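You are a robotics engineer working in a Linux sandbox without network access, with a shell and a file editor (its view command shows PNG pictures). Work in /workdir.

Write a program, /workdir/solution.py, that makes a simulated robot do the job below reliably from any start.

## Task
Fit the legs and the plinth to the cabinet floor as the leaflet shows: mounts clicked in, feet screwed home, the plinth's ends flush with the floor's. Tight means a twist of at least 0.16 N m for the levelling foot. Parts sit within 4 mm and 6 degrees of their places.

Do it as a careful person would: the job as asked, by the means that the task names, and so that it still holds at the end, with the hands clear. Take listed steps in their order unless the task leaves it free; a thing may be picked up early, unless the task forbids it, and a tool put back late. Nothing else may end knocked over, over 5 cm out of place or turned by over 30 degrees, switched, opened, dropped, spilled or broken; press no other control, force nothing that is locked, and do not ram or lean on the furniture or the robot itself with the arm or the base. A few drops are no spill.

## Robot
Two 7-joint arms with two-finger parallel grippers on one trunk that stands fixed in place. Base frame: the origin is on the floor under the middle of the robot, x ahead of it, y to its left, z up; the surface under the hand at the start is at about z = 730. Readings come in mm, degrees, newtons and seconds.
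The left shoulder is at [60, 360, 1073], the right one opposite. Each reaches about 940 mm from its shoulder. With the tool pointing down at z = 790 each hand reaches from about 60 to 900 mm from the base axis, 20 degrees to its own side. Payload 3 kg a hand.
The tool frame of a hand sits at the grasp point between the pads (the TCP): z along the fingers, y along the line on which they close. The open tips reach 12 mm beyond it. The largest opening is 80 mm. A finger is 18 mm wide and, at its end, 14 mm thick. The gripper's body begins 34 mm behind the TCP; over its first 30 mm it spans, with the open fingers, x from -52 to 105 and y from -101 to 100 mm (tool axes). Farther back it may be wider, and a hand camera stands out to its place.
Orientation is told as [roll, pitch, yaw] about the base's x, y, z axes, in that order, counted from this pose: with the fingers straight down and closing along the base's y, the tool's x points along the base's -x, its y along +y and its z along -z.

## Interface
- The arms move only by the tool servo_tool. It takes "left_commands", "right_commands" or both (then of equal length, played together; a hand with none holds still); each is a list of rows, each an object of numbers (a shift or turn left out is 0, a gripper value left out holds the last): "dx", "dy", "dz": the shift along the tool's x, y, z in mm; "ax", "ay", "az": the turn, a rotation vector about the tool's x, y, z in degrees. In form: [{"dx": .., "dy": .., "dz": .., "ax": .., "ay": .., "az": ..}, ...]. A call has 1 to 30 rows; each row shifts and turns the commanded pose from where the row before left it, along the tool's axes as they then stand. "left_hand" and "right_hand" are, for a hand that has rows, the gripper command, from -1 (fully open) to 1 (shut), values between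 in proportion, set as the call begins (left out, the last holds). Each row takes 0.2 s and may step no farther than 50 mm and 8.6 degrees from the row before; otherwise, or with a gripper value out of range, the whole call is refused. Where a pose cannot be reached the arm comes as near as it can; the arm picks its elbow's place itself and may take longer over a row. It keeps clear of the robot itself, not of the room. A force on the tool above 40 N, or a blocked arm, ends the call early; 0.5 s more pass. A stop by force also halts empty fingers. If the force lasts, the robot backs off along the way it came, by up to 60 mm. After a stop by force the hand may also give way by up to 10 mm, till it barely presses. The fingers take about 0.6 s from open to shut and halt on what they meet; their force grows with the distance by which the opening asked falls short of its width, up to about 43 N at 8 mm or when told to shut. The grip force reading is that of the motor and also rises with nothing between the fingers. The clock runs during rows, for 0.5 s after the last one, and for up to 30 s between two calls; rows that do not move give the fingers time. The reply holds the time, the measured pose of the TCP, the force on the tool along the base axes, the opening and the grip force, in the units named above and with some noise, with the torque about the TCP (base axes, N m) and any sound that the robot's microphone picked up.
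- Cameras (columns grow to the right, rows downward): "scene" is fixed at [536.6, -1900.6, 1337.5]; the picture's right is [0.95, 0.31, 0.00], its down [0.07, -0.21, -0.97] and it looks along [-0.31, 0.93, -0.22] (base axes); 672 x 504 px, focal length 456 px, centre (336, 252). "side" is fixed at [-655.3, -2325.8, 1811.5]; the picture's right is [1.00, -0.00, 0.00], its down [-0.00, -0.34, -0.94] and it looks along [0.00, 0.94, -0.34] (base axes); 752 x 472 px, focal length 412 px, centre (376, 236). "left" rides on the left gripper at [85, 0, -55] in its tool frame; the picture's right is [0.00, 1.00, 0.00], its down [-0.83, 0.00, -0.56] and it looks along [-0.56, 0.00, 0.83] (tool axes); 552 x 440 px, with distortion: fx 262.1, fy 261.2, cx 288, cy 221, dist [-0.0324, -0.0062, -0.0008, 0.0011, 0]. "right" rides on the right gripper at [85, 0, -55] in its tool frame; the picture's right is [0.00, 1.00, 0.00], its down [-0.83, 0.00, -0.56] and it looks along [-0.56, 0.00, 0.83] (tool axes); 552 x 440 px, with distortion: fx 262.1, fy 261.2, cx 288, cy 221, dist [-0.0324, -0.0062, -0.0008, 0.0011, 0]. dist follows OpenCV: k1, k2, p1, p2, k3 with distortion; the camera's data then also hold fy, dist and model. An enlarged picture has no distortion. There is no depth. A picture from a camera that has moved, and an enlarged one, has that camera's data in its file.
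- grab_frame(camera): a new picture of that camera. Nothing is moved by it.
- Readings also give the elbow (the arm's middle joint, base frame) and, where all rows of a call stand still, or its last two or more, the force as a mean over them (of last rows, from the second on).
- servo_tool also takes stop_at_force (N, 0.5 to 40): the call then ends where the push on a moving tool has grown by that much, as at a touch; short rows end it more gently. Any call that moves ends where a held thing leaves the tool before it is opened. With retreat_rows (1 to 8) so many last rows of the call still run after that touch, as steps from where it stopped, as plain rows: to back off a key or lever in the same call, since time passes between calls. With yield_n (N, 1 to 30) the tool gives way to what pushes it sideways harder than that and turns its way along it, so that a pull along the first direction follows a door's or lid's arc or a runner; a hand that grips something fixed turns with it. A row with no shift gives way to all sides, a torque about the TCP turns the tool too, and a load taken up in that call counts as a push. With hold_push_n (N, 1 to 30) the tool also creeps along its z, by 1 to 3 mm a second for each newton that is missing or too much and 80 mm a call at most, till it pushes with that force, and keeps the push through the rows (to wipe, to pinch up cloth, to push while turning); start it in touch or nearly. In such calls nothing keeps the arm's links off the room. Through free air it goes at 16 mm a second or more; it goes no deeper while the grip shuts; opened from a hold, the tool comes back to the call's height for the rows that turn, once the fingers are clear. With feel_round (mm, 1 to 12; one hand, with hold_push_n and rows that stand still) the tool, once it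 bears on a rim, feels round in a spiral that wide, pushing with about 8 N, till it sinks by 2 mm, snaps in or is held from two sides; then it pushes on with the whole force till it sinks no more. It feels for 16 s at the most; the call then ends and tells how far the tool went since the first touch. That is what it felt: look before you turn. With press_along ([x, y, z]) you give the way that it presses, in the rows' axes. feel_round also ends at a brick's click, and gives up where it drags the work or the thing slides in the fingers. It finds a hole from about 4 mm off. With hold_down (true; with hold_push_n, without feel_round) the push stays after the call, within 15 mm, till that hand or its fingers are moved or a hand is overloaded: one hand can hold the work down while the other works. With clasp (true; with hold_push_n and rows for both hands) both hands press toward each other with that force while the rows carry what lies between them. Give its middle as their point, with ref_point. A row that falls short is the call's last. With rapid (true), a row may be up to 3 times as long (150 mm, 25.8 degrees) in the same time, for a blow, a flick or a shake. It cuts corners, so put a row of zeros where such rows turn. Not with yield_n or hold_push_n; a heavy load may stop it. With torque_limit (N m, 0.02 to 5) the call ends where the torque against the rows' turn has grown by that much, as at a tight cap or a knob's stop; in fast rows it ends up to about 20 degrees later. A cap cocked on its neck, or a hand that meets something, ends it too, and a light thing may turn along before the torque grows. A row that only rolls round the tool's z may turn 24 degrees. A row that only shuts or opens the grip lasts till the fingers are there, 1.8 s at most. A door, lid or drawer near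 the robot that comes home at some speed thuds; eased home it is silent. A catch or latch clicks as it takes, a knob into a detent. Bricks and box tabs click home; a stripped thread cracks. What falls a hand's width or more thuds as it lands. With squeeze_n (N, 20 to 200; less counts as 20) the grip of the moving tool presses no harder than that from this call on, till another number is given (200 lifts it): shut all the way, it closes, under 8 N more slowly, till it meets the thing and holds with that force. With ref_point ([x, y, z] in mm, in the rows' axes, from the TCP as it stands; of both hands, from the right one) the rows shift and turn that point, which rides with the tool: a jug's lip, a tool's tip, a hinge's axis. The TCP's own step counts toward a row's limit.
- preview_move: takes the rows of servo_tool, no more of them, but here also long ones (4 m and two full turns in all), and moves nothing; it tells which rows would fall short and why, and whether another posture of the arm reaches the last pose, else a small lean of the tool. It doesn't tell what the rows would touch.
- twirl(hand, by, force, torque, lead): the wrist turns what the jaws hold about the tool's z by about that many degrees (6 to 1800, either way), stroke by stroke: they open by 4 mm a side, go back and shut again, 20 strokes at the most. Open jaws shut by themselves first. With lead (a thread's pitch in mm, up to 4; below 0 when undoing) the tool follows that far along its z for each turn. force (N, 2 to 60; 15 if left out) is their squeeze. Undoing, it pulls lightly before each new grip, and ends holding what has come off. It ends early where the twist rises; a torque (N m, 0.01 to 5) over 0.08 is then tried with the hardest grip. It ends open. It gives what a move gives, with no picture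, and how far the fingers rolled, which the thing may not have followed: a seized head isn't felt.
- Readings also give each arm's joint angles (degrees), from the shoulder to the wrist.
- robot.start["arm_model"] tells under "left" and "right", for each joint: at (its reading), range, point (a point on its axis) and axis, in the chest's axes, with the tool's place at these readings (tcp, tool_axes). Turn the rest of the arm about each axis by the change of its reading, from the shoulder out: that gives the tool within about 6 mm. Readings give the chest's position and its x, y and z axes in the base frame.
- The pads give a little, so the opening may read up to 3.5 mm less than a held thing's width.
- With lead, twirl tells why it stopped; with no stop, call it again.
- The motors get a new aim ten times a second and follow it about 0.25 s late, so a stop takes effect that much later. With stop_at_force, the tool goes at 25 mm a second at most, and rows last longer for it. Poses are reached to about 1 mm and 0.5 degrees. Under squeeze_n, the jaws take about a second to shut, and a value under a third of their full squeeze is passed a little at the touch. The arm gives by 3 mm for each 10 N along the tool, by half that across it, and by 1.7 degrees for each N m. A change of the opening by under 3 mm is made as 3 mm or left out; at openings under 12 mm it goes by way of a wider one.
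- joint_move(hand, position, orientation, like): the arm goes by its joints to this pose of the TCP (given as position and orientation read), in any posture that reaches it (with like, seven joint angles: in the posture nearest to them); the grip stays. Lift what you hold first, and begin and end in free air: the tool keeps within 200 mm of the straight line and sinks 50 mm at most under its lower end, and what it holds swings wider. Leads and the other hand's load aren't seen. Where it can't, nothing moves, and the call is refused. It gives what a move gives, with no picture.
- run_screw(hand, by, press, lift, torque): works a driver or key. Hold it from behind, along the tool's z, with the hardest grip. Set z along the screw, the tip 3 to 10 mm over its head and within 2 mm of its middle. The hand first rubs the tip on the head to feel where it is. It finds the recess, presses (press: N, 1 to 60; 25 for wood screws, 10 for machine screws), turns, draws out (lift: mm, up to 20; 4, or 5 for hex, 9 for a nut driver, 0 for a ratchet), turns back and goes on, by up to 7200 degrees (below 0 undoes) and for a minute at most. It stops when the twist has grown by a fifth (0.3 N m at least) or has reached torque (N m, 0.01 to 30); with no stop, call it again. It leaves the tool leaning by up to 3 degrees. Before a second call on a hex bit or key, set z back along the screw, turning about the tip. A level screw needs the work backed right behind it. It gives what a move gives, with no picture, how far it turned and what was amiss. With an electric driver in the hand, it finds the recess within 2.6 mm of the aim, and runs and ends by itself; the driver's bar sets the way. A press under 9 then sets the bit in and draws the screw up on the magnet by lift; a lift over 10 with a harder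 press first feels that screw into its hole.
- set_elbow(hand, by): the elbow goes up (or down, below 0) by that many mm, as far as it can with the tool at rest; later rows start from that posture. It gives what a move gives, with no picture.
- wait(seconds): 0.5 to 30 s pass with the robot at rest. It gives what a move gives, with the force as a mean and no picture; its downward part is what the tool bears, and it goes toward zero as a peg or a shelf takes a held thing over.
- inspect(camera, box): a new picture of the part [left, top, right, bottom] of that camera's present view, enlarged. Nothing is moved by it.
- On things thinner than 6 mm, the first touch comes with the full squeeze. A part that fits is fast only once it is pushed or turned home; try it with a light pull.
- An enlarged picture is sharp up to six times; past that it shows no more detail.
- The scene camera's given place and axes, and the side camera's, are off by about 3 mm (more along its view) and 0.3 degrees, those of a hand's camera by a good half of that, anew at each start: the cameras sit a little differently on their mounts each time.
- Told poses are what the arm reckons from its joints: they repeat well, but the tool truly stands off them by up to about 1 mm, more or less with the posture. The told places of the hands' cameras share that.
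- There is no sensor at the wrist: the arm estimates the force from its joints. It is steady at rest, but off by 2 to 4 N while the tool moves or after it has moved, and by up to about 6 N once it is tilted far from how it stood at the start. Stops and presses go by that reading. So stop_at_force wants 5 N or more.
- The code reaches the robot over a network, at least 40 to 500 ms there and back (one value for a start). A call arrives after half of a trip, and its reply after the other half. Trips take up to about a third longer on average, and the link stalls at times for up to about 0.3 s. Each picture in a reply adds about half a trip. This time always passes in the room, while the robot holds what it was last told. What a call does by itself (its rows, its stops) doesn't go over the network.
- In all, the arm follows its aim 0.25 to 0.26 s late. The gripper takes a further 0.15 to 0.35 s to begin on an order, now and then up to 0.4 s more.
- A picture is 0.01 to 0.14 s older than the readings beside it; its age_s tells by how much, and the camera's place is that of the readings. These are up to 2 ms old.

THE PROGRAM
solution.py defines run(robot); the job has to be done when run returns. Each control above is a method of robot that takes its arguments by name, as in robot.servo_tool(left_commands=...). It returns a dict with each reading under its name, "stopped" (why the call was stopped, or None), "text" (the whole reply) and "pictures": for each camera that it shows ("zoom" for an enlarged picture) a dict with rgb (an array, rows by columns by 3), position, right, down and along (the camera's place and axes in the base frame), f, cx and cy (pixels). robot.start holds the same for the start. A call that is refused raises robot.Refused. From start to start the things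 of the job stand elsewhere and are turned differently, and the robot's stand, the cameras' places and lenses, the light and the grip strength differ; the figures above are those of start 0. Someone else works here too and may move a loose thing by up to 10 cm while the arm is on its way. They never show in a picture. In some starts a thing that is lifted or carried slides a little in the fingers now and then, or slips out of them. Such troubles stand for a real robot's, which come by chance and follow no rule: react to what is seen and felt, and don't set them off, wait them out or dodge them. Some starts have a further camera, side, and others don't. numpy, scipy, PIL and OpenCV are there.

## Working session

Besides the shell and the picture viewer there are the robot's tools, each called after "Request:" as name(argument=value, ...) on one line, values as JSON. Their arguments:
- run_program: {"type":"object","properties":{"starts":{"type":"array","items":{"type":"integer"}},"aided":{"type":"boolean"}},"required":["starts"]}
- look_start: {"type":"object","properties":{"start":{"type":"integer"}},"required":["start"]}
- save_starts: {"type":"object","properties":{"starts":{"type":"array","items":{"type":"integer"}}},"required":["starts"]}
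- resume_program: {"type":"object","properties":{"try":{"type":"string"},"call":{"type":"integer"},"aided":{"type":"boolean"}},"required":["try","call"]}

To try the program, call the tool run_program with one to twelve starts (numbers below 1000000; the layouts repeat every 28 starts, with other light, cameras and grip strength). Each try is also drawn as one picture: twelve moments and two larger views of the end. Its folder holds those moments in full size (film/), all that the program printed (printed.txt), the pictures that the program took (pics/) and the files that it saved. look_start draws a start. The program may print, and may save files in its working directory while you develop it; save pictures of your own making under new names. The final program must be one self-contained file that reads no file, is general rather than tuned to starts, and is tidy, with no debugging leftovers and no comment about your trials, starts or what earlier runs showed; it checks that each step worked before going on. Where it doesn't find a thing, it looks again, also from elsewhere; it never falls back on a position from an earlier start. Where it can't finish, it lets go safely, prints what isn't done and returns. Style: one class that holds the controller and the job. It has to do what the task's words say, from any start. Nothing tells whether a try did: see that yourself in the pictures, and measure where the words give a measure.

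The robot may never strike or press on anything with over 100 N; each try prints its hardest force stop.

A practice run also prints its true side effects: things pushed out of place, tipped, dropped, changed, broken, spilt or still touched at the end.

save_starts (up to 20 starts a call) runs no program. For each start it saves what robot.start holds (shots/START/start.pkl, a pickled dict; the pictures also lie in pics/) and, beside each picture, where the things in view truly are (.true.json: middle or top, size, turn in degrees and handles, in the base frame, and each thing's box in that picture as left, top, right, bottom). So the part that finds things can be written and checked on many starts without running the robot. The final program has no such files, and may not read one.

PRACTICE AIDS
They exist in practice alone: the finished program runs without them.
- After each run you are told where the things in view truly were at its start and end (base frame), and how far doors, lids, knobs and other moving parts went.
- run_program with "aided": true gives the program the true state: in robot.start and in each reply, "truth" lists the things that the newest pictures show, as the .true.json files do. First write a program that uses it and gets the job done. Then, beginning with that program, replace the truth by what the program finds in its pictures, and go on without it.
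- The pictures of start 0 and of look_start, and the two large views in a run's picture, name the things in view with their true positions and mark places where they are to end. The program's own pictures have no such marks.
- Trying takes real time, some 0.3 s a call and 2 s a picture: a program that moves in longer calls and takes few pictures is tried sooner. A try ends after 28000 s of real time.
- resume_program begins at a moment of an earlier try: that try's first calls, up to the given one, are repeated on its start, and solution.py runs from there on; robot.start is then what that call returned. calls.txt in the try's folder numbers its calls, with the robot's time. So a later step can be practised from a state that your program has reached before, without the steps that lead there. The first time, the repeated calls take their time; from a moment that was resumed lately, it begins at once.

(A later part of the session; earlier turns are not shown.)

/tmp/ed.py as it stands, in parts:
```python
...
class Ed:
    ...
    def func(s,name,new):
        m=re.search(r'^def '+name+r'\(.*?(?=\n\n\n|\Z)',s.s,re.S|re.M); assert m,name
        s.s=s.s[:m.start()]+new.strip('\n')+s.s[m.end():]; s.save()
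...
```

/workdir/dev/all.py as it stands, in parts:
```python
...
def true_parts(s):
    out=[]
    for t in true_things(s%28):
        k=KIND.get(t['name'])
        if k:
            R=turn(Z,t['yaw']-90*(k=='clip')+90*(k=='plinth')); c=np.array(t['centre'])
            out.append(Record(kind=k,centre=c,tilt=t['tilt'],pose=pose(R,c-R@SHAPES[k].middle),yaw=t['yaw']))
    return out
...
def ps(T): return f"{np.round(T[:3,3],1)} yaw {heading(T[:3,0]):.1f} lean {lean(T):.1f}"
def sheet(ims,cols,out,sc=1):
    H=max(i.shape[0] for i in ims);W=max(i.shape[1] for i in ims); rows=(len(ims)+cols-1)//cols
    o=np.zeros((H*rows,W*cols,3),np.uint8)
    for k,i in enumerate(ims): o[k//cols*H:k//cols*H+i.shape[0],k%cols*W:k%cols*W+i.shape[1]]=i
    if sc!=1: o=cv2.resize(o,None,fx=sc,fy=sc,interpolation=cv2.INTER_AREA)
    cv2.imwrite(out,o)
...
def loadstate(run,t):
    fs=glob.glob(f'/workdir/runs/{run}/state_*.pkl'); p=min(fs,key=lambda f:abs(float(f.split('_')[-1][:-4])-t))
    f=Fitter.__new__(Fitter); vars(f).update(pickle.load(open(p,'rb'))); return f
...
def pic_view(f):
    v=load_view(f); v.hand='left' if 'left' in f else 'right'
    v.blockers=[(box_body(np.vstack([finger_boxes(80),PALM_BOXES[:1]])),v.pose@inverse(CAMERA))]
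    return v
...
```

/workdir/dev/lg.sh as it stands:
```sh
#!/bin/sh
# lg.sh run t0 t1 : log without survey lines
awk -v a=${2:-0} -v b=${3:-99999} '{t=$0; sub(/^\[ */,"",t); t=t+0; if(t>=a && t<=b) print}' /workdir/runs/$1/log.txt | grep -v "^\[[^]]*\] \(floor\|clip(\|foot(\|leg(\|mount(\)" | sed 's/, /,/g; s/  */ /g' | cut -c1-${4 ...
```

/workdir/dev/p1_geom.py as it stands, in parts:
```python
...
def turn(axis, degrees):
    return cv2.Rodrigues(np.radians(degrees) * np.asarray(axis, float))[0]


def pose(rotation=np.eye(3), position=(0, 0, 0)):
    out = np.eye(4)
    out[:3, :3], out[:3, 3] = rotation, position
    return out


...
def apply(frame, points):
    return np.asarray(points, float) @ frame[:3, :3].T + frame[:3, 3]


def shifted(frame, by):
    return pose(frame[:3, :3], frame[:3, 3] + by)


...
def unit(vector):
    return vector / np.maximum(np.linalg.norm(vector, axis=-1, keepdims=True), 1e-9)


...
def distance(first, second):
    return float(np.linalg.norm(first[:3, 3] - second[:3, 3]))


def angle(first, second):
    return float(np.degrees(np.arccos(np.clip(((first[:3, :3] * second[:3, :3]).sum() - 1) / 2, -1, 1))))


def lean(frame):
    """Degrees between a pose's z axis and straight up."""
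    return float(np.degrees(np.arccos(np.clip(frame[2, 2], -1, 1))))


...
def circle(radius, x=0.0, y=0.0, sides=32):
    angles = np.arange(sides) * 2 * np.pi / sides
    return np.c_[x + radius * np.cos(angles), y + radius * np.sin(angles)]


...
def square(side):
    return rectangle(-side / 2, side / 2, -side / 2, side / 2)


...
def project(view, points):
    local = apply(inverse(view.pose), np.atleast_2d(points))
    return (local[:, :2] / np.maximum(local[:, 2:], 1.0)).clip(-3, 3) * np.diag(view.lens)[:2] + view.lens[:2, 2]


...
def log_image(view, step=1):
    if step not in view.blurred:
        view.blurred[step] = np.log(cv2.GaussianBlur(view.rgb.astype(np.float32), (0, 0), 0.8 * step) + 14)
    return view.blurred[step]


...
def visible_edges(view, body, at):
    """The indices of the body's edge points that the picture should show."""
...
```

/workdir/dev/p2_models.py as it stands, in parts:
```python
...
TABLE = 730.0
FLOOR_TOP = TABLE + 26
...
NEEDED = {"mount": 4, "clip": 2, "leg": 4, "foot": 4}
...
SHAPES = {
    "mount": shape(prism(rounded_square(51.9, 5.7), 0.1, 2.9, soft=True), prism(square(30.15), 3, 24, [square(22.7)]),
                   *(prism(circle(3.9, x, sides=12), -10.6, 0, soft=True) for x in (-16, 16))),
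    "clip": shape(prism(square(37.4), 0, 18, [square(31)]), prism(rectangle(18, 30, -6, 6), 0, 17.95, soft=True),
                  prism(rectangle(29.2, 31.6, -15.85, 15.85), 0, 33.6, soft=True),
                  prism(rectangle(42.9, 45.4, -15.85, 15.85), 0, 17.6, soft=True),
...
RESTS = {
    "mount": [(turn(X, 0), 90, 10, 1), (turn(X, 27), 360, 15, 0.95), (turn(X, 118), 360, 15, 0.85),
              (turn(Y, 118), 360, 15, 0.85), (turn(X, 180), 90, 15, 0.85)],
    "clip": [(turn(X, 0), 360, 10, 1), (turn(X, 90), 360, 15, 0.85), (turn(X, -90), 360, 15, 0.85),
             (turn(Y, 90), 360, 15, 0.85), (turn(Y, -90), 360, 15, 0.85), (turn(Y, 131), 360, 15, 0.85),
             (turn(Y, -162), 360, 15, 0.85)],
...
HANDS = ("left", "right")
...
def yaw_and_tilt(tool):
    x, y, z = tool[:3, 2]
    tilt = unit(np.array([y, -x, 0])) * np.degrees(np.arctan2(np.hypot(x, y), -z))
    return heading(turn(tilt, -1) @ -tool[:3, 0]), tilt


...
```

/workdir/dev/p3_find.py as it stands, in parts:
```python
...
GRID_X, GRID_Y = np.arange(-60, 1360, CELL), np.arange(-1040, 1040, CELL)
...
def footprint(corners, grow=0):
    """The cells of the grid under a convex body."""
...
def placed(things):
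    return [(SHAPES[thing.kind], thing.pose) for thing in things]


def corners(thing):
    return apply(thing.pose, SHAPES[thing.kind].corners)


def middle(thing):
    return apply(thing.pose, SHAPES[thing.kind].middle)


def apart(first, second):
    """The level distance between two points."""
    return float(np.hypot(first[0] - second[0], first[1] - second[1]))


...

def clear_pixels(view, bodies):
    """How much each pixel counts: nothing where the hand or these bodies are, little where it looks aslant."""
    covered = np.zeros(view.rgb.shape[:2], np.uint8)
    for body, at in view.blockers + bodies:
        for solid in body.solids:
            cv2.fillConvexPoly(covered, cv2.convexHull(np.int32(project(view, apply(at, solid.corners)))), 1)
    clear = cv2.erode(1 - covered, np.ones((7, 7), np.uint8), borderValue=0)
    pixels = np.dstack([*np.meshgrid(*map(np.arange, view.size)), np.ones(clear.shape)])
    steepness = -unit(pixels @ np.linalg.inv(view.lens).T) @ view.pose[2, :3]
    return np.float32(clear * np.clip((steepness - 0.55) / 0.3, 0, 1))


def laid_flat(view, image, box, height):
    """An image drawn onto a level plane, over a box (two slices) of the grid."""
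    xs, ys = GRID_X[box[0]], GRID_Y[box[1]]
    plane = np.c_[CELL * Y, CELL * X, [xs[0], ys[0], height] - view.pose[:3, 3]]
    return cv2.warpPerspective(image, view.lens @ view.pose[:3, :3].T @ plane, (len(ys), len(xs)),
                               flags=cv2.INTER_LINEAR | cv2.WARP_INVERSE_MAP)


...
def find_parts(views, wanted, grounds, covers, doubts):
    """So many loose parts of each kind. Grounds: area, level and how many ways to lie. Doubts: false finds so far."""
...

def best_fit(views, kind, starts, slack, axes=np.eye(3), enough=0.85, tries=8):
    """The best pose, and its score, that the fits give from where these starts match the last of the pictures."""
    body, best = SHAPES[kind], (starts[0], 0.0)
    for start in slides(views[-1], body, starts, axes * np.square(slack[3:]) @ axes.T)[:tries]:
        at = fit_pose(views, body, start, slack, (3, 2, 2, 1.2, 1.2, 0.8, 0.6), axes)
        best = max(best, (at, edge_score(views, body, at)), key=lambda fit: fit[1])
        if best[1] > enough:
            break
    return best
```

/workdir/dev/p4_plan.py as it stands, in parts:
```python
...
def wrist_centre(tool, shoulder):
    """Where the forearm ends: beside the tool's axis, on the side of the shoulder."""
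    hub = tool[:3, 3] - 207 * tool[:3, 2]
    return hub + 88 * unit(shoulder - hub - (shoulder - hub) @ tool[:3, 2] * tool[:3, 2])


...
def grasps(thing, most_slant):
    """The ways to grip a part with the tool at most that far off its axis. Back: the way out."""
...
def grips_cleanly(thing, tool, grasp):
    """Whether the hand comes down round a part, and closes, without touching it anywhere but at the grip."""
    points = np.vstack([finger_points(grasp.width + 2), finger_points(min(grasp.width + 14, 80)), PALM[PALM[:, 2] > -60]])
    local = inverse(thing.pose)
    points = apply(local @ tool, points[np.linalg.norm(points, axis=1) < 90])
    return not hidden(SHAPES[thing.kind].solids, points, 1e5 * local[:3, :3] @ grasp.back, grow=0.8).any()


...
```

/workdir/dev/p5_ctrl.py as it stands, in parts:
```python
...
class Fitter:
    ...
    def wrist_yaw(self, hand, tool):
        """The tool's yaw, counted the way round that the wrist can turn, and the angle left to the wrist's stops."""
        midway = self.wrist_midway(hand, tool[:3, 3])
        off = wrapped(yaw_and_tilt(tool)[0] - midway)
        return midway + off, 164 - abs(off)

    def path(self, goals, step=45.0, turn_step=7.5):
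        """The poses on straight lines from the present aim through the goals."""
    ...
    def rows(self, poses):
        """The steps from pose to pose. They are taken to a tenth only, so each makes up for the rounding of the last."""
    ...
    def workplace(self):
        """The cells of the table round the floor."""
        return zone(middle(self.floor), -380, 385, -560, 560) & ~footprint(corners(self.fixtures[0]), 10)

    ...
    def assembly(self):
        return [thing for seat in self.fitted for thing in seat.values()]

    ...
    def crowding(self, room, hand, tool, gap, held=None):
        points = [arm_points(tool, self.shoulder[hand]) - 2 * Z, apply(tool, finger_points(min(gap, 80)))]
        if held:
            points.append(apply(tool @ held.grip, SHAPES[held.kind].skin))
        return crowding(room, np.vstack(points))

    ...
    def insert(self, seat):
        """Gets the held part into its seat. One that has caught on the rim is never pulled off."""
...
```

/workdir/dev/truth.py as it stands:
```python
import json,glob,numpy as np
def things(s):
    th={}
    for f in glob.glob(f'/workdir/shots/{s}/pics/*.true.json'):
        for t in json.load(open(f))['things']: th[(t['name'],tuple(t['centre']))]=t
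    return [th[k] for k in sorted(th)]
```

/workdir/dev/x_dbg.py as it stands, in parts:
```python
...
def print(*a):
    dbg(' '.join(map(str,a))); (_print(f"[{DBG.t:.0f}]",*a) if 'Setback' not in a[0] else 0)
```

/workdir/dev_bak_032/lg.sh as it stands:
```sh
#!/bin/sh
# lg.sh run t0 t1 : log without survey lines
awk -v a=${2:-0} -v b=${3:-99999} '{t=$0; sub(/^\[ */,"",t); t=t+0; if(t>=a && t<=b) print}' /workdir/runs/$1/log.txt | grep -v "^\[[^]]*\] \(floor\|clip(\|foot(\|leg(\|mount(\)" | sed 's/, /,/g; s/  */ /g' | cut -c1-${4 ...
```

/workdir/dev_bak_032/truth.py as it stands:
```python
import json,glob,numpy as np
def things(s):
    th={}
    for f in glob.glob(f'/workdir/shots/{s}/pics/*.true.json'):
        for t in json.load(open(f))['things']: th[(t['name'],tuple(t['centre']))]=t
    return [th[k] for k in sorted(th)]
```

View /tmp/a.png

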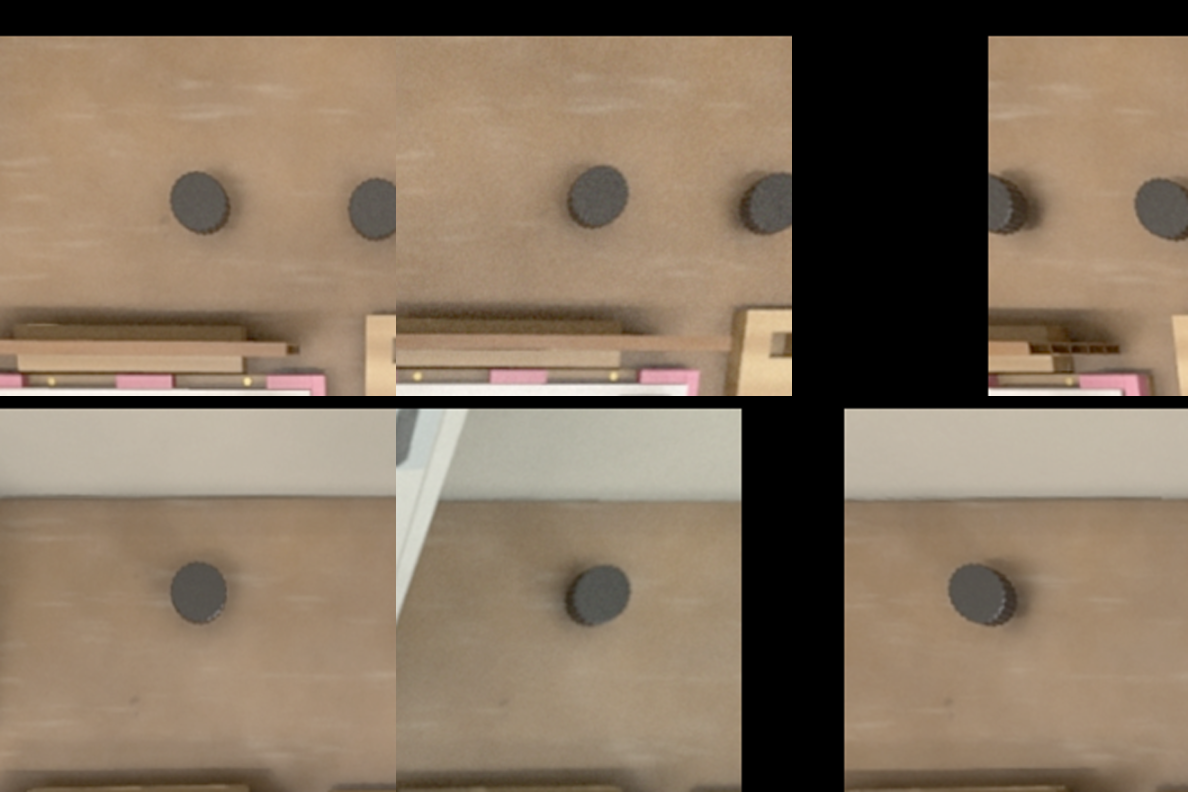

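```bash
cd /workdir; cat dev/t_rest.py | head -70; cat > /tmp/v.py <<'E'
exec(open('/workdir/dev/all.py').read())
for run,t,p in (('034_start8',888,(883,40,745)),('034_start12',520,(912,-131,745))):
    f=loadstate(run,t); print(f.shoulder)
    th=min(f.loose,key=lambda t:apart(middle(t),p)); print(ps(th.pose))
    room=f.room([th]); rows=[]
    for g in grasps(th,180):
        for h in HANDS:
            for rise in (0,3,6,8.5,11.5):
                tool=shifted(g.tool,rise*g.back)
                st=np.linalg.norm(wrist_centre(tool,f.shoulder[h])-f.shoulder[h])
                if st<730: rows.append((round(st,1),h,rise,round(yaw_and_tilt(tool)[0]),round(180-lean(tool)),g.width,round(f.wrist_yaw(h,tool)[1]),f.crowding(room,h,tool,g.width+14),grips_cleanly(th,tool,g)))
    rows.sort()
    print(len(rows)); [print(r) for r in [r for r in rows if r[-2]<9 and r[-1]][:8]]; print('all'); [print(r) for r in rows[:4]]
for s in range(28):
    st=pickle.load(open(f'/workdir/shots/{s}/start.pkl','rb'))
    sh=[np.array(st['chest position'])+st['arm_model'][h]['point'][0] for h in HANDS]
    print(s,np.round(sh[0]),[(t.kind,t.centre[:2].round().astype(int).tolist(),round(min(apart(t.centre,x) for x in sh))) for t in true_parts(s) if min(apart(t.centre,x) for x in sh)>855])
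E
python3 /tmp/v.py
```

```text
exec(open('/workdir/dev/all.py').read())
def show(p): 
    y,t=yaw_and_tilt(p.tool); return f"{p.hand} w{p.width} yaw {y:.0f} tilt {np.linalg.norm(t):.0f} z {p.tool[2,3]:.1f} cost {p.cost:.1f}"
def fetch(f,t):
    for rots in straightenings(t):
        tg=f.table_poses(t,HANDS,rots); p=f.plan(t,tg,180)
        if p:
            c,T=f.placing(f.room([t]),p.hand,inverse(p.tool)@t.pose,p.width,tg); return p,T
    return None,None
if 'a' in sys.argv[1]:
  for s,p in ((3,(896,-87)),(12,(836,-23)),(14,(728,-227))):
    f=loadstate(f'032_start{s}',9999); f.setbacks=[]
    t=min(f.loose,key=lambda t:apart(middle(t),p)); t0=time.time()
    p,T=fetch(f,t); print(s,t.kind,p and show(p),p and ps(T),round(time.time()-t0,1),flush=True)
if 'b' in sys.argv[1]:
  rng=np.random.default_rng(int(sys.argv[2]))
  f=loadstate('032_start2',60); f.setbacks=[]
  for kind in NEEDED:
    for R,*_ in RESTS[kind][1:]:
        t=Record(kind=kind,pose=np.eye(4),pegs_known=True); t.pose=resting(kind,turn(Z,rng.uniform(0,360))@R,(400,0),TABLE)
        t.pose=resting(kind,t.pose[:3,:3],f.free_spots(t,HANDS)[rng.integers(3)],TABLE)
        out=f"{kind} {lean(t.pose):.0f}"; t0=time.time()
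        for k in range(4):
            if f.plan(t,f.homes(kind,2),FITS[kind].slant): out+=' DIRECT'; break
            p,T=fetch(f,t)
            if not p: out+=' STUCK'; break
            l=lean(T); out+=f" ->[w{p.width} c{p.cost:.0f}] {l:.0f}"
            rest={'mount':27 if l<70 else 118,'clip':0 if l<60 else l,'leg':l,'foot':l if l<5 else 39 if l<70 else 90 if l<110 else l}[kind]
            ax=unit(np.cross(T[:3,2],Z)); t.pose=resting(kind,turn(ax,l-rest)@T[:3,:3] if l>1 else T[:3,:3],middle(Record(kind=kind,pose=T)),TABLE)
        print(out,round(time.time()-t0),flush=True)
{'left': array([  59.9,  360.1, 1072.9]), 'right': array([  59.9, -359.9, 1072.9])}
[879.3  37.8 742.6] yaw -1.1 lean 0.0
496
all
(np.float64(708.9), 'left', 11.5, -46, 60, 46, 144, inf, True)
(np.float64(708.9), 'left', 11.5, -1, 60, 46, 99, inf, True)
(np.float64(708.9), 'left', 11.5, 134, 60, 46, 4, inf, True)
(np.float64(708.9), 'left', 11.5, 179, 60, 46, 49, inf, True)
{'left': array([  60. ,  360.1, 1072.9]), 'right': array([  60. , -359.9, 1072.9])}
[ 911.  -129.8  743.1] yaw -1.7 lean 0.0
474
(np.float64(723.4), 'right', 11.5, 13, 30, 46, 117, 0.0, True)
(np.float64(724.1), 'right', 8.5, 13, 30, 46, 117, 0.0, True)
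(np.float64(724.7), 'right', 6, 13, 30, 46, 117, 0.0, True)
(np.float64(725.1), 'right', 11.5, -152, 30, 46, 16, 4.0, True)
(np.float64(725.1), 'right', 11.5, 28, 30, 46, 132, 1.5, True)
(np.float64(725.5), 'right', 3, 13, 30, 46, 117, 0.0, True)
(np.float64(725.8), 'right', 8.5, -152, 30, 46, 16, 4.0, True)
(np.float64(725.8), 'right', 8.5, 28, 30, 46, 132, 1.5, True)
all
(np.float64(709.7), 'right', 11.5, -2, 52, 46, 102, inf, True)
(np.float64(709.7), 'right', 11.5, 178, 52, 46, 46, inf, True)
(np.float64(709.8), 'right', 11.5, -152, 52, 46, 16, inf, True)
(np.float64(709.8), 'right', 11.5, 28, 52, 46, 132, inf, True)
0 [  60.  360. 1073.] [('leg', [891, -49], 887)]
1 [  60.  360. 1073.] [('leg', [921, -235], 870)]
2 [  60.  360. 1073.] [('foot', [841, 0], 860)]
3 [  60.  360. 1073.] [('leg', [905, -192], 862), ('mount', [896, -87], 880), ('foot', [916, -271], 861)]
4 [  60.  360. 1073.] []
5 [  60.  360. 1073.] [('leg', [877, 37], 878), ('leg', [913, 160], 876)]
6 [  60.  360. 1073.] []
7 [  60.  360. 1073.] [('foot', [886, -124], 859)]
8 [  60.  360. 1073.] [('foot', [878, -108], 856), ('foot', [883, 40], 883)]
9 [  60.  360. 1073.] []
10 [  60.  360. 1073.] []
11 [  60.  360. 1073.] [('foot', [870, -39], 871)]
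12 [  60.  360. 1073.] [('foot', [912, -131], 882)]
13 [  60.  360. 1073.] []
14 [  60.  360. 1073.] [('foot', [883, -122], 857)]
15 [  60.  360. 1073.] [('leg', [848, -23], 857)]
16 [  60.  360. 1073.] [('foot', [894, -110], 871)]
17 [  60.  360. 1073.] []
18 [  60.  360. 1073.] []
19 [  60.  360. 1073.] [('leg', [929, -307], 871)]
20 [  60.  360. 1073.] [('leg', [904, -201], 859)]
21 [  60.  360. 1073.] [('mount', [858, 5], 873)]
22 [  60.  360. 1073.] [('leg', [859, 27], 866)]
23 [  60.  360. 1073.] [('leg', [882, -39], 882)]
24 [  60.  360. 1073.] [('leg', [871, 14], 882)]
25 [  60.  360. 1073.] []
26 [  60.  360. 1073.] [('leg', [905, -85], 889), ('foot', [838, -4], 856)]
27 [  60.  360. 1073.] [('leg', [889, -75], 877), ('leg', [938, -322], 879)]
```

```bash
cd /workdir; cat > /tmp/v.py <<'E'
exec(open('/workdir/dev/all.py').read())
def surveys(run):
    fs=sorted((f for f in glob.glob(f'/workdir/runs/{run}/pics/*.png') if ('left' in f or 'right' in f) and '/000_' not in f),key=lambda f:int(f.split('/')[-1].split('_')[0]))
    return [fs[i:i+8] for i in range(0,len(fs)-7,8)]
ims=[]
for run,k in (('034_start2',3),('034_start7',6),('034_start6',3)):
    S=surveys(run); A=[pic_view(f) for f in S[0]]; B=[pic_view(f) for f in S[k]]
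    for b in [v for v in B if v.hand==('right' if '6' in run[-1] else 'left')][(0 if '6' in run[-1] else 1):][:2]:
        a=min(A,key=lambda a:distance(a.pose,b.pose)); print(round(distance(a.pose,b.pose),2),round(angle(a.pose,b.pose),2))
        d=log_image(b)-log_image(a); d-=np.median(d.reshape(-1,3),0)
        ims+=[b.rgb[:,:,::-1],np.uint8(np.clip(128+d[:,:,::-1]*250,0,255))]
sheet(ims,4,'/tmp/a.png',0.75)
E
rm /tmp/a.png; python3 /tmp/v.py
```

```text
2.98 0.45
1.91 0.3
3.25 0.59
1.31 0.23
0.78 0.37
0.65 0.43
```

View /tmp/a.png

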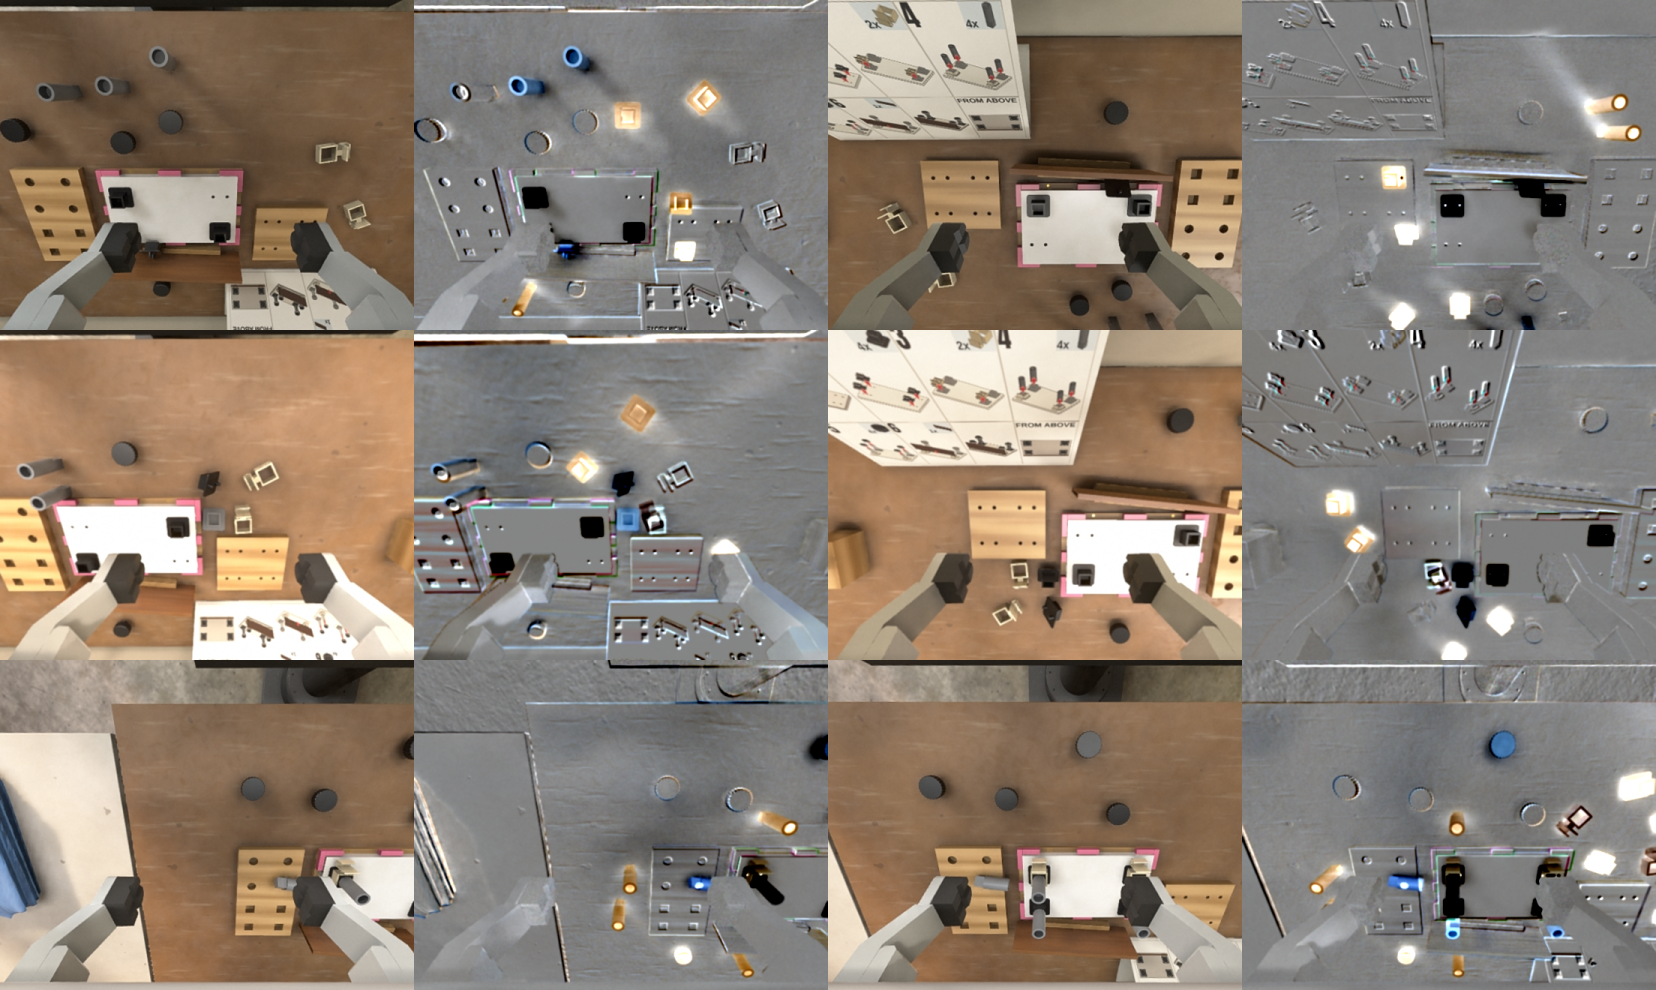

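```bash
cd /workdir; cp -r dev dev_bak_034; cat > /tmp/ed1.py <<'E'
import sys; sys.path.insert(0,'/workdir/dev'); from ed import Ed
e=Ed('p3_find.py')
e.func('clear_pixels','''
def silhouette(view, bodies, grow=0):
    """The pixels that these bodies cover."""
    covered = np.zeros(view.size[::-1], np.uint8)
    for body, at in bodies:
        for solid in body.solids:
            outline = cv2.convexHull(np.int32(8 * project(view, apply(at, solid.corners))))
            cv2.fillConvexPoly(covered, outline, 1, shift=3)
    return cv2.dilate(covered, np.ones((2 * grow + 1,) * 2)) if grow else covered


def clear_pixels(view, bodies):
    """How much each pixel counts: nothing where the hand or these bodies are, little where it looks aslant."""
    clear = cv2.erode(1 - silhouette(view, view.blockers + bodies), np.ones((7, 7)), borderValue=0)
    pixels = np.dstack([*np.meshgrid(*map(np.arange, view.size)), np.ones(clear.shape)])
    steepness = -unit(pixels @ np.linalg.inv(view.lens).T) @ view.pose[2, :3]
    return np.float32(clear * np.clip((steepness - 0.55) / 0.3, 0, 1))
''')
e.rep('''def best_fit(''','''def emptied(view, things):
    """A view with these parts painted out."""
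    rgb = cv2.inpaint(view.rgb, silhouette(view, placed(things), 6), 3, cv2.INPAINT_TELEA)
    return Record(rgb=rgb, pose=view.pose, lens=view.lens, blurred={})


def novelty(view, empty):
    """For each pixel, from -1 to 1, how surely it shows something that a view from the same place didn't."""
    marks = np.c_[square(200) + view.pose[:2, 3], np.full(4, FLOOR_TOP)]
    warp = cv2.getPerspectiveTransform(*(np.float32(project(each, marks)) for each in (empty, view)))
    change = log_image(view) - cv2.warpPerspective(log_image(empty), warp, view.size, borderMode=cv2.BORDER_REPLICATE)
    change -= np.median(change, (0, 1))
    darker = -change.mean(2)
    tint = np.linalg.norm(change + darker[..., None], axis=2)
    sure = cv2.morphologyEx(np.maximum(tint / 0.11, darker / 0.45), cv2.MORPH_OPEN, np.ones((3, 3)))
    return np.clip(3 * sure - 3, -1, 1)


def new_spots(views, area):
    """The few points above an area of the grid that most of the views show as new."""
    box, heights = ndimage.find_objects(area.astype(int))[0], TABLE + np.arange(12, 110, 8)
    layers = [sum(laid_flat(view, view.news, box, z) for view in views)
              / (sum(laid_flat(view, np.abs(view.news), box, z) for view in views) + 0.7) * area[box] for z in heights]
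    sure = ndimage.uniform_filter(np.array(layers), (2, 9, 9))
    peaks = np.argwhere((sure == ndimage.maximum_filter(sure, (2 * len(heights), 25, 25))) & (sure > 0.15))
    peaks = sorted(peaks, key=lambda peak: -sure[tuple(peak)])[:5]
    return [np.array([GRID_X[box[0]][i], GRID_Y[box[1]][j], heights[k]]) for k, i, j in peaks]


def any_turns(kind):
    """Turns of a part that are spread evenly over all the ways that it may lie."""
    count, (_, period, step, _) = 160, RESTS[kind][0]
    leans = np.degrees(np.arccos(np.linspace(1, -1, count)))
    return [turn(Z, 137.5 * index) @ turn(Y, leans[index]) @ turn(Z, spin)
            for index in range(count) for spin in np.arange(0, period, max(step, 18))]


def stray(views, kind, spot):
    """A part near a spot, turned any way, whose silhouettes best cover what is new in the views."""
    body, places = SHAPES[kind], spot + np.mgrid[-28:29:2.8, -28:29:2.8, -24:25:4].reshape(3, -1).T
    patches, guesses = [], []
    for view in views:
        corner = np.round(project(view, spot)[0]) - 64
        news = cv2.warpAffine(view.news, np.c_[np.eye(2), -corner], (128, 128))
        lens = view.lens - np.c_[np.zeros((3, 2)), [*(corner + 28), 0]]
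        columns, rows = np.int32(np.round(project(view, places) - project(view, spot)) + 28).clip(0, 56).T
        patches.append((Record(pose=view.pose, lens=lens, size=(72, 72)), news, rows * 57 + columns))
    patches = sorted(patches, key=lambda patch: -np.abs(patch[1][40:88, 40:88]).sum())[:4]
    for rotation in any_turns(kind):
        at, cover, whole = pose(rotation, spot - rotation @ body.middle), 0, 0
        for patch, news, index in patches:
            mask = np.float32(silhouette(patch, [(body, at)]))
            cover = cover + cv2.matchTemplate(news, mask, cv2.TM_CCORR).ravel()[index]
        cover = np.where(places[:, 2] - spot[2] + apply(at, body.corners)[:, 2].min() > TABLE - 7, cover, -np.inf)
        guesses.append((cover.max(), shifted(at, places[cover.argmax()] - spot)))
    guesses.sort(key=lambda guess: -guess[0])
    return Record(kind=kind, score=guesses[0][0], pose=guesses[0][1], guesses=[at for _, at in guesses[:40]],
                  pegs_known=False, moves=0)


def best_fit(''')
E
python3 /tmp/ed1.py; cat > dev/t_stray.py <<'E'
exec(open('/workdir/dev/all.py').read())
def surveys(run):
    fs=sorted((f for f in glob.glob(f'/workdir/runs/{run}/pics/*.png') if ('left' in f or 'right' in f) and '/000_' not in f),key=lambda f:int(f.split('/')[-1].split('_')[0]))
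    calls=[l.split() for l in open(f'/workdir/runs/{run}/calls.txt')]
    ts=[float(c[1]) for c in calls if len(c)>3 and c[3].startswith('grab_frame')]
    return [(ts[i+7],fs[i:i+8]) for i in range(0,len(ts)-7,8)]
def state_after(run,t):
    ts=sorted(float(f.split('_')[-1][:-4]) for f in glob.glob(f'/workdir/runs/{run}/state_*.pkl'))
    return loadstate(run,next(x for x in ts if x>t))
def draw(v,things,p,half=50,sc=3):
    im=((v.rgb[:,:,::-1]/255.)**0.6*255).astype(np.uint8); c=project(v,np.array(p,float))[0].round().astype(int)
    M=np.array([[sc,0,(half-c[0])*sc],[0,sc,(half-c[1])*sc]],float)
    a=cv2.warpAffine(im,M,(2*half*sc,)*2,flags=cv2.INTER_CUBIC)
    b=cv2.warpAffine(cv2.cvtColor(np.uint8(127+127*v.news),cv2.COLOR_GRAY2BGR),M,(2*half*sc,)*2,flags=cv2.INTER_NEAREST)
    for t in things:
        i=visible_edges(Record(**{**vars(v),'blockers':[]}),SHAPES[t.kind],t.pose)
        for q in project(v,apply(t.pose,SHAPES[t.kind].points[i])):
            q=M@[*q,1]
            for o in (a,b): cv2.circle(o,(int(q[0]),int(q[1])),1,(0,255,0) if o is a else (0,0,255),-1)
    return [a,b]
if __name__=='__main__':
  ims=[]
  for run,k,kind,p in (('034_start0',6,'foot',(603,279)),('034_start2',3,'mount',(688,-4)),('034_start7',9,'mount',(444,133)),('034_start6',3,'leg',(614,-281))):
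    S=surveys(run); f0=state_after(run,S[0][0]); f=state_after(run,S[k][0])
    A=[emptied(pic_view(x),f0.loose) for x in S[0][1]]; B=[pic_view(x) for x in S[k][1]]
    first=find_parts([pic_view(x) for x in S[0][1]],NEEDED,[(f0.workplace(),TABLE+1,None)]+[(footprint(corners(b)),TABLE+7,1) for b in f0.fixtures[1:]],placed([f0.plinth,f0.fixtures[0]]),[])
    A=[emptied(pic_view(x),first) for x in S[0][1]]
    known=[t for t in f.loose if t.score>0.16 and apart(middle(t),p)>30]+f.assembly()
    t0=time.time()
    for b in B:
        a=min(A,key=lambda a:distance(a.pose,b.pose)); n=novelty(b,a)
        b.news=np.where(silhouette(b,placed([f.plinth,f.fixtures[0]])),n.clip(0),n)*clear_pixels(b,placed(known))
    spots=new_spots(B,f.workplace()); print(run,S[k][0],len(first),[s.tolist() for s in spots],round(time.time()-t0,1))
    res=[stray(B,kind,s) for s in spots]
    for r in res: print('  ',round(r.score),ps(r.pose),middle(r).round())
    print(round(time.time()-t0,1))
    r=max(res,key=lambda r:r.score)
    for v in sorted(B,key=lambda v:apart(v.pose[:3,3],middle(r)))[:3]: ims+=draw(v,[r],middle(r))
  sheet(ims,6,'/tmp/a.png',0.9)
E
rm /tmp/a.png; python3 dev/t_stray.py
```

```text
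034_start0 1454.1 14 [[596.0, 286.0, 758.0], [622.0, -20.0, 782.0], [606.0, 590.0, 838.0]] 0.4
   535 [602.  279.6 767. ] yaw -62.5 lean 136.3 [602. 280. 766.]
   353 [630.3 -26.9 773.6] yaw 87.5 lean 70.5 [630. -26. 774.]
   63 [602.6 610.2 829. ] yaw -45.0 lean 39.3 [603. 610. 830.]
1.7
034_start2 555.2 14 [[684.0, -10.0, 766.0], [622.0, 8.0, 838.0], [730.0, 62.0, 806.0]] 0.4
   1775 [692.   -5.4 776.2] yaw -95.8 lean 157.6 [690.  -4. 770.]
   134 [624.9   8.5 850.5] yaw -143.1 lean 58.5 [619.   8. 854.]
   166 [721.5  39.  829.4] yaw 39.4 lean 120.6 [724.  34. 826.]
7.1
034_start7 902.8 14 [[456.0, 134.0, 742.0], [412.0, 212.0, 838.0]] 0.4
   2009 [445.9 137.5 752.1] yaw 80.0 lean 107.9 [445. 131. 750.]
   444 [405.5 216.  849. ] yaw 56.0 lean 81.7 [412. 215. 850.]
4.7
034_start6 802.2 14 [[614.0, -288.0, 758.0]] 0.4
   1996 [ 611.8 -312.2  761.7] yaw -97.5 lean 95.4 [ 617. -274.  758.]
0.8
```

View /tmp/a.png

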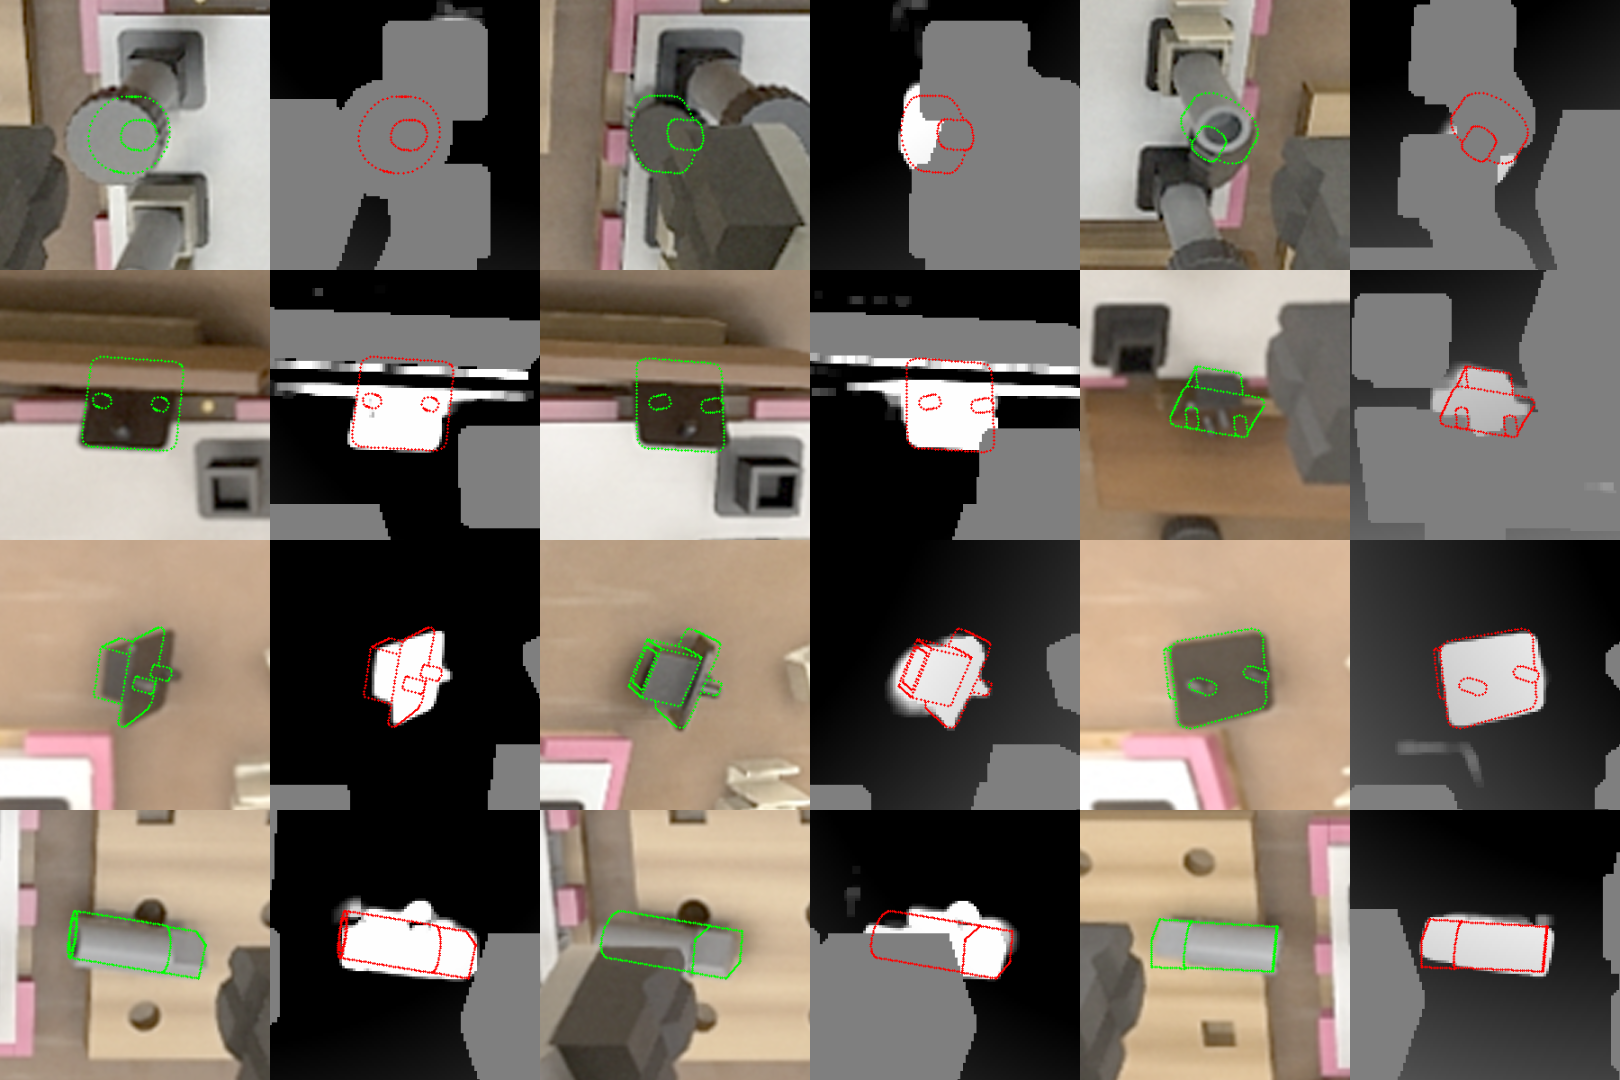

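```bash
cd /workdir; dev/lg.sh 034_start7 500 740 170; awk '$1>590 && $1<622' runs/034_start7/moves.txt | cut -c1-190; dev/lg.sh 034_start12 1225 1262 170;  awk '$1>1245 && $1<1260' runs/034_start12/moves.txt | cut -c1-190; dev/lg.sh 034_start7 154 220 300
```

```text
[ 500s] servo_tool left [393.8,112.8,943.6] F[-0.9,-0.3,-1.1] gap 0.0 thud stopped in row 4 (left hand): the held thing left the tool; the commanded pose is now the measu
[ 500s] Setback: the hand met something: stopped in row 4 (left hand): the held thing left the tool; the commanded pose is now the measured one.
[ 542s] Setback: no mount was seen.
[ 595s] pick mount [534.0,144.0,748.0] lean 28 left yaw -87 tilt 29 z 760.5 cost 3.9 real 495
[ 612s] f022 examine mount 0.86 d[-0.4,-1.4,0.6] r[-0.9,2.3,-3.6]
[ 619s] Setback: the fingers met something on the way to a mount.
[ 664s] pick mount [533.0,146.0,749.0] lean 26 right yaw 89 tilt 26 z 761.4 cost 3.3 real 542
[ 682s] f023 examine mount 0.85 d[-1.8,-0.4,-1.3] r[-0.2,1.5,-0.5]
[ 689s] Setback: the fingers met something on the way to a mount.
[ 734s] Setback: no mount was seen.
  592.2   servo_tool left [773.3, 94.7, 1088.1] F[2.8, -0.1, -2.6] gap 79.6   [-0.2, 24.1, 179.7] ['left_hand']
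  595.4   servo_tool left [773.1, 394.4, 1087.4] F[4.1, 0.0, -1.7] gap 79.6   [0.0, 24.2, 179.8] ['left_hand']
  609.6   servo_tool left [497.3, 142.7, 949.3] F[2.9, -0.4, -2.2] gap 79.6   [27.8, 6.9, -84.9] ['left_hand']
  612.4   servo_tool left [497.7, 142.4, 818.1] F[3.6, 0.4, -2.9] gap 79.6   [27.9, 7.1, -85.0] ['left_hand']
  614.5   servo_tool left [500.3, 142.4, 818.6] F[3.5, 0.5, -2.0] gap 43.6   [25.4, 6.4, -88.9] ['left_hand']
  616.2   servo_tool left [515.0, 141.7, 787.8] F[2.6, 0.0, -2.4] gap 43.6   [25.4, 6.4, -88.8] []
  617.5   servo_tool left [516.1, 142.1, 784.7] F[3.6, 0.6, -0.8] gap 43.6  stopped in row 3 (left hand): the force on the tool passed its limit at 40 N (the readings are from after the stop
  618.8   servo_tool left [516.6, 141.7, 784.1] F[3.5, 0.2, -2.3] gap 43.6  stopped in row 2 (left hand): the force on the tool changed by as much as was asked; the commanded pose now lies o
  619.8   servo_tool left [516.5, 141.2, 784.2] F[3.0, 0.8, -1.1] gap 43.6   [25.0, 6.2, -89.1] []
[ 1234s] f087 examine foot 0.74 d[-5.3,-7.5,1.3] r[3.6,-1.7,5.9]
[ 1234s] pick foot [332.0,-154.0,753.0] lean 91 left yaw 155 tilt 61 z 759.1 cost 4.0 real 1258
[ 1239s] route [325.9,-151.4,824.1] yaw -25.3 lean 118.5 left hand would fall short: row 4,5,6,7,8 (row 4: joint 2,4 at its end (1 is at the shoulder); short by 79.0 mm a
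[ 1250s] f088 examine foot 0.77 d[3.6,-1.7,-2.6] r[-2.9,1.7,-2.7]
[ 1258s] Setback: the fingers met something on the way to a foot.
 1246.7   servo_tool left [340.2, -151.2, 948.5] F[1.7, 5.1, 0.1] gap 79.9   [0.0, 54.8, 154.8] ['left_hand']
 1247.8   servo_tool left [324.7, -151.1, 948.8] F[3.1, 4.9, -0.5] gap 79.9   [0.0, 61.3, 154.5] ['left_hand']
 1250.4   servo_tool left [325.6, -151.1, 823.7] F[3.7, 4.8, 1.5] gap 79.9   [-0.1, 61.5, 154.5] ['left_hand']
 1252.8   servo_tool left [328.4, -152.7, 823.8] F[1.9, 4.6, 1.2] gap 60.0   [-0.1, 61.4, 152.0] ['left_hand']
 1255.0   servo_tool left [329.0, -152.3, 797.7] F[2.2, 4.1, 0.1] gap 60.0   [-0.1, 61.4, 152.1] []
 1256.8   servo_tool left [328.9, -152.5, 780.9] F[2.4, 3.4, 1.3] gap 60.0   [-0.2, 61.4, 152.0] ['stop_at_force']
 1257.7   servo_tool left [328.9, -152.5, 781.0] F[2.4, 3.4, 1.2] gap 60.0   [-0.1, 61.4, 152.0] ['stop_at_force']
 1258.7   servo_tool left [328.9, -152.5, 781.0] F[2.4, 3.4, 1.1] gap 60.0   [-0.2, 61.4, 152.0] []
[ 154s] f002 examine mount 0.09 d[-17.4,-0.2,1.1] r[0.0,-0.0,-9.0]
[ 154s] f003 examine-all mount 0.11 d[-12.2,19.5,4.4] r[-14.6,128.3,-62.1]
[ 154s] Setback: a mount isn't where it was.
[ 202s] pick mount [237.0,201.0,748.0] lean 0 right yaw 128 tilt 0 z 758.6 cost 0.5 real 203
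[ 216s] route [237.4,201.0,823.6] yaw -52.2 lean 180.0 right hand would fall short: row 6,7,8 (row 6: the arm would meet the other arm; short by 11.0 mm and 1.0 degrees; another posture of the arm reaches the last pose)
[ 216s] route [237.4,201.0,823.6] yaw -52.2 lean 180.0 right hand would fall short: row 10 (row 10: the arm would meet the other arm; short by 76.0 mm and 0.0 degrees; another posture of the arm reaches the last pose)
[ 216s] route [237.4,201.0,823.6] yaw -52.2 lean 180.0 right hand would fall short: row 6,7,8,9 (row 6: the arm would meet the other arm; short by 31.0 mm and 2.0 degrees; another posture of the arm reaches the last pose)
[ 216s] route [237.4,201.0,823.6] yaw -52.2 lean 180.0 right hand would fall short: row 9,10,11,12 (row 9: the arm would meet the other arm; short by 10.0 mm and 0.0 degrees; another posture of the arm reaches the last pose)
[ 216s] Setback: no free way for the hand.
```

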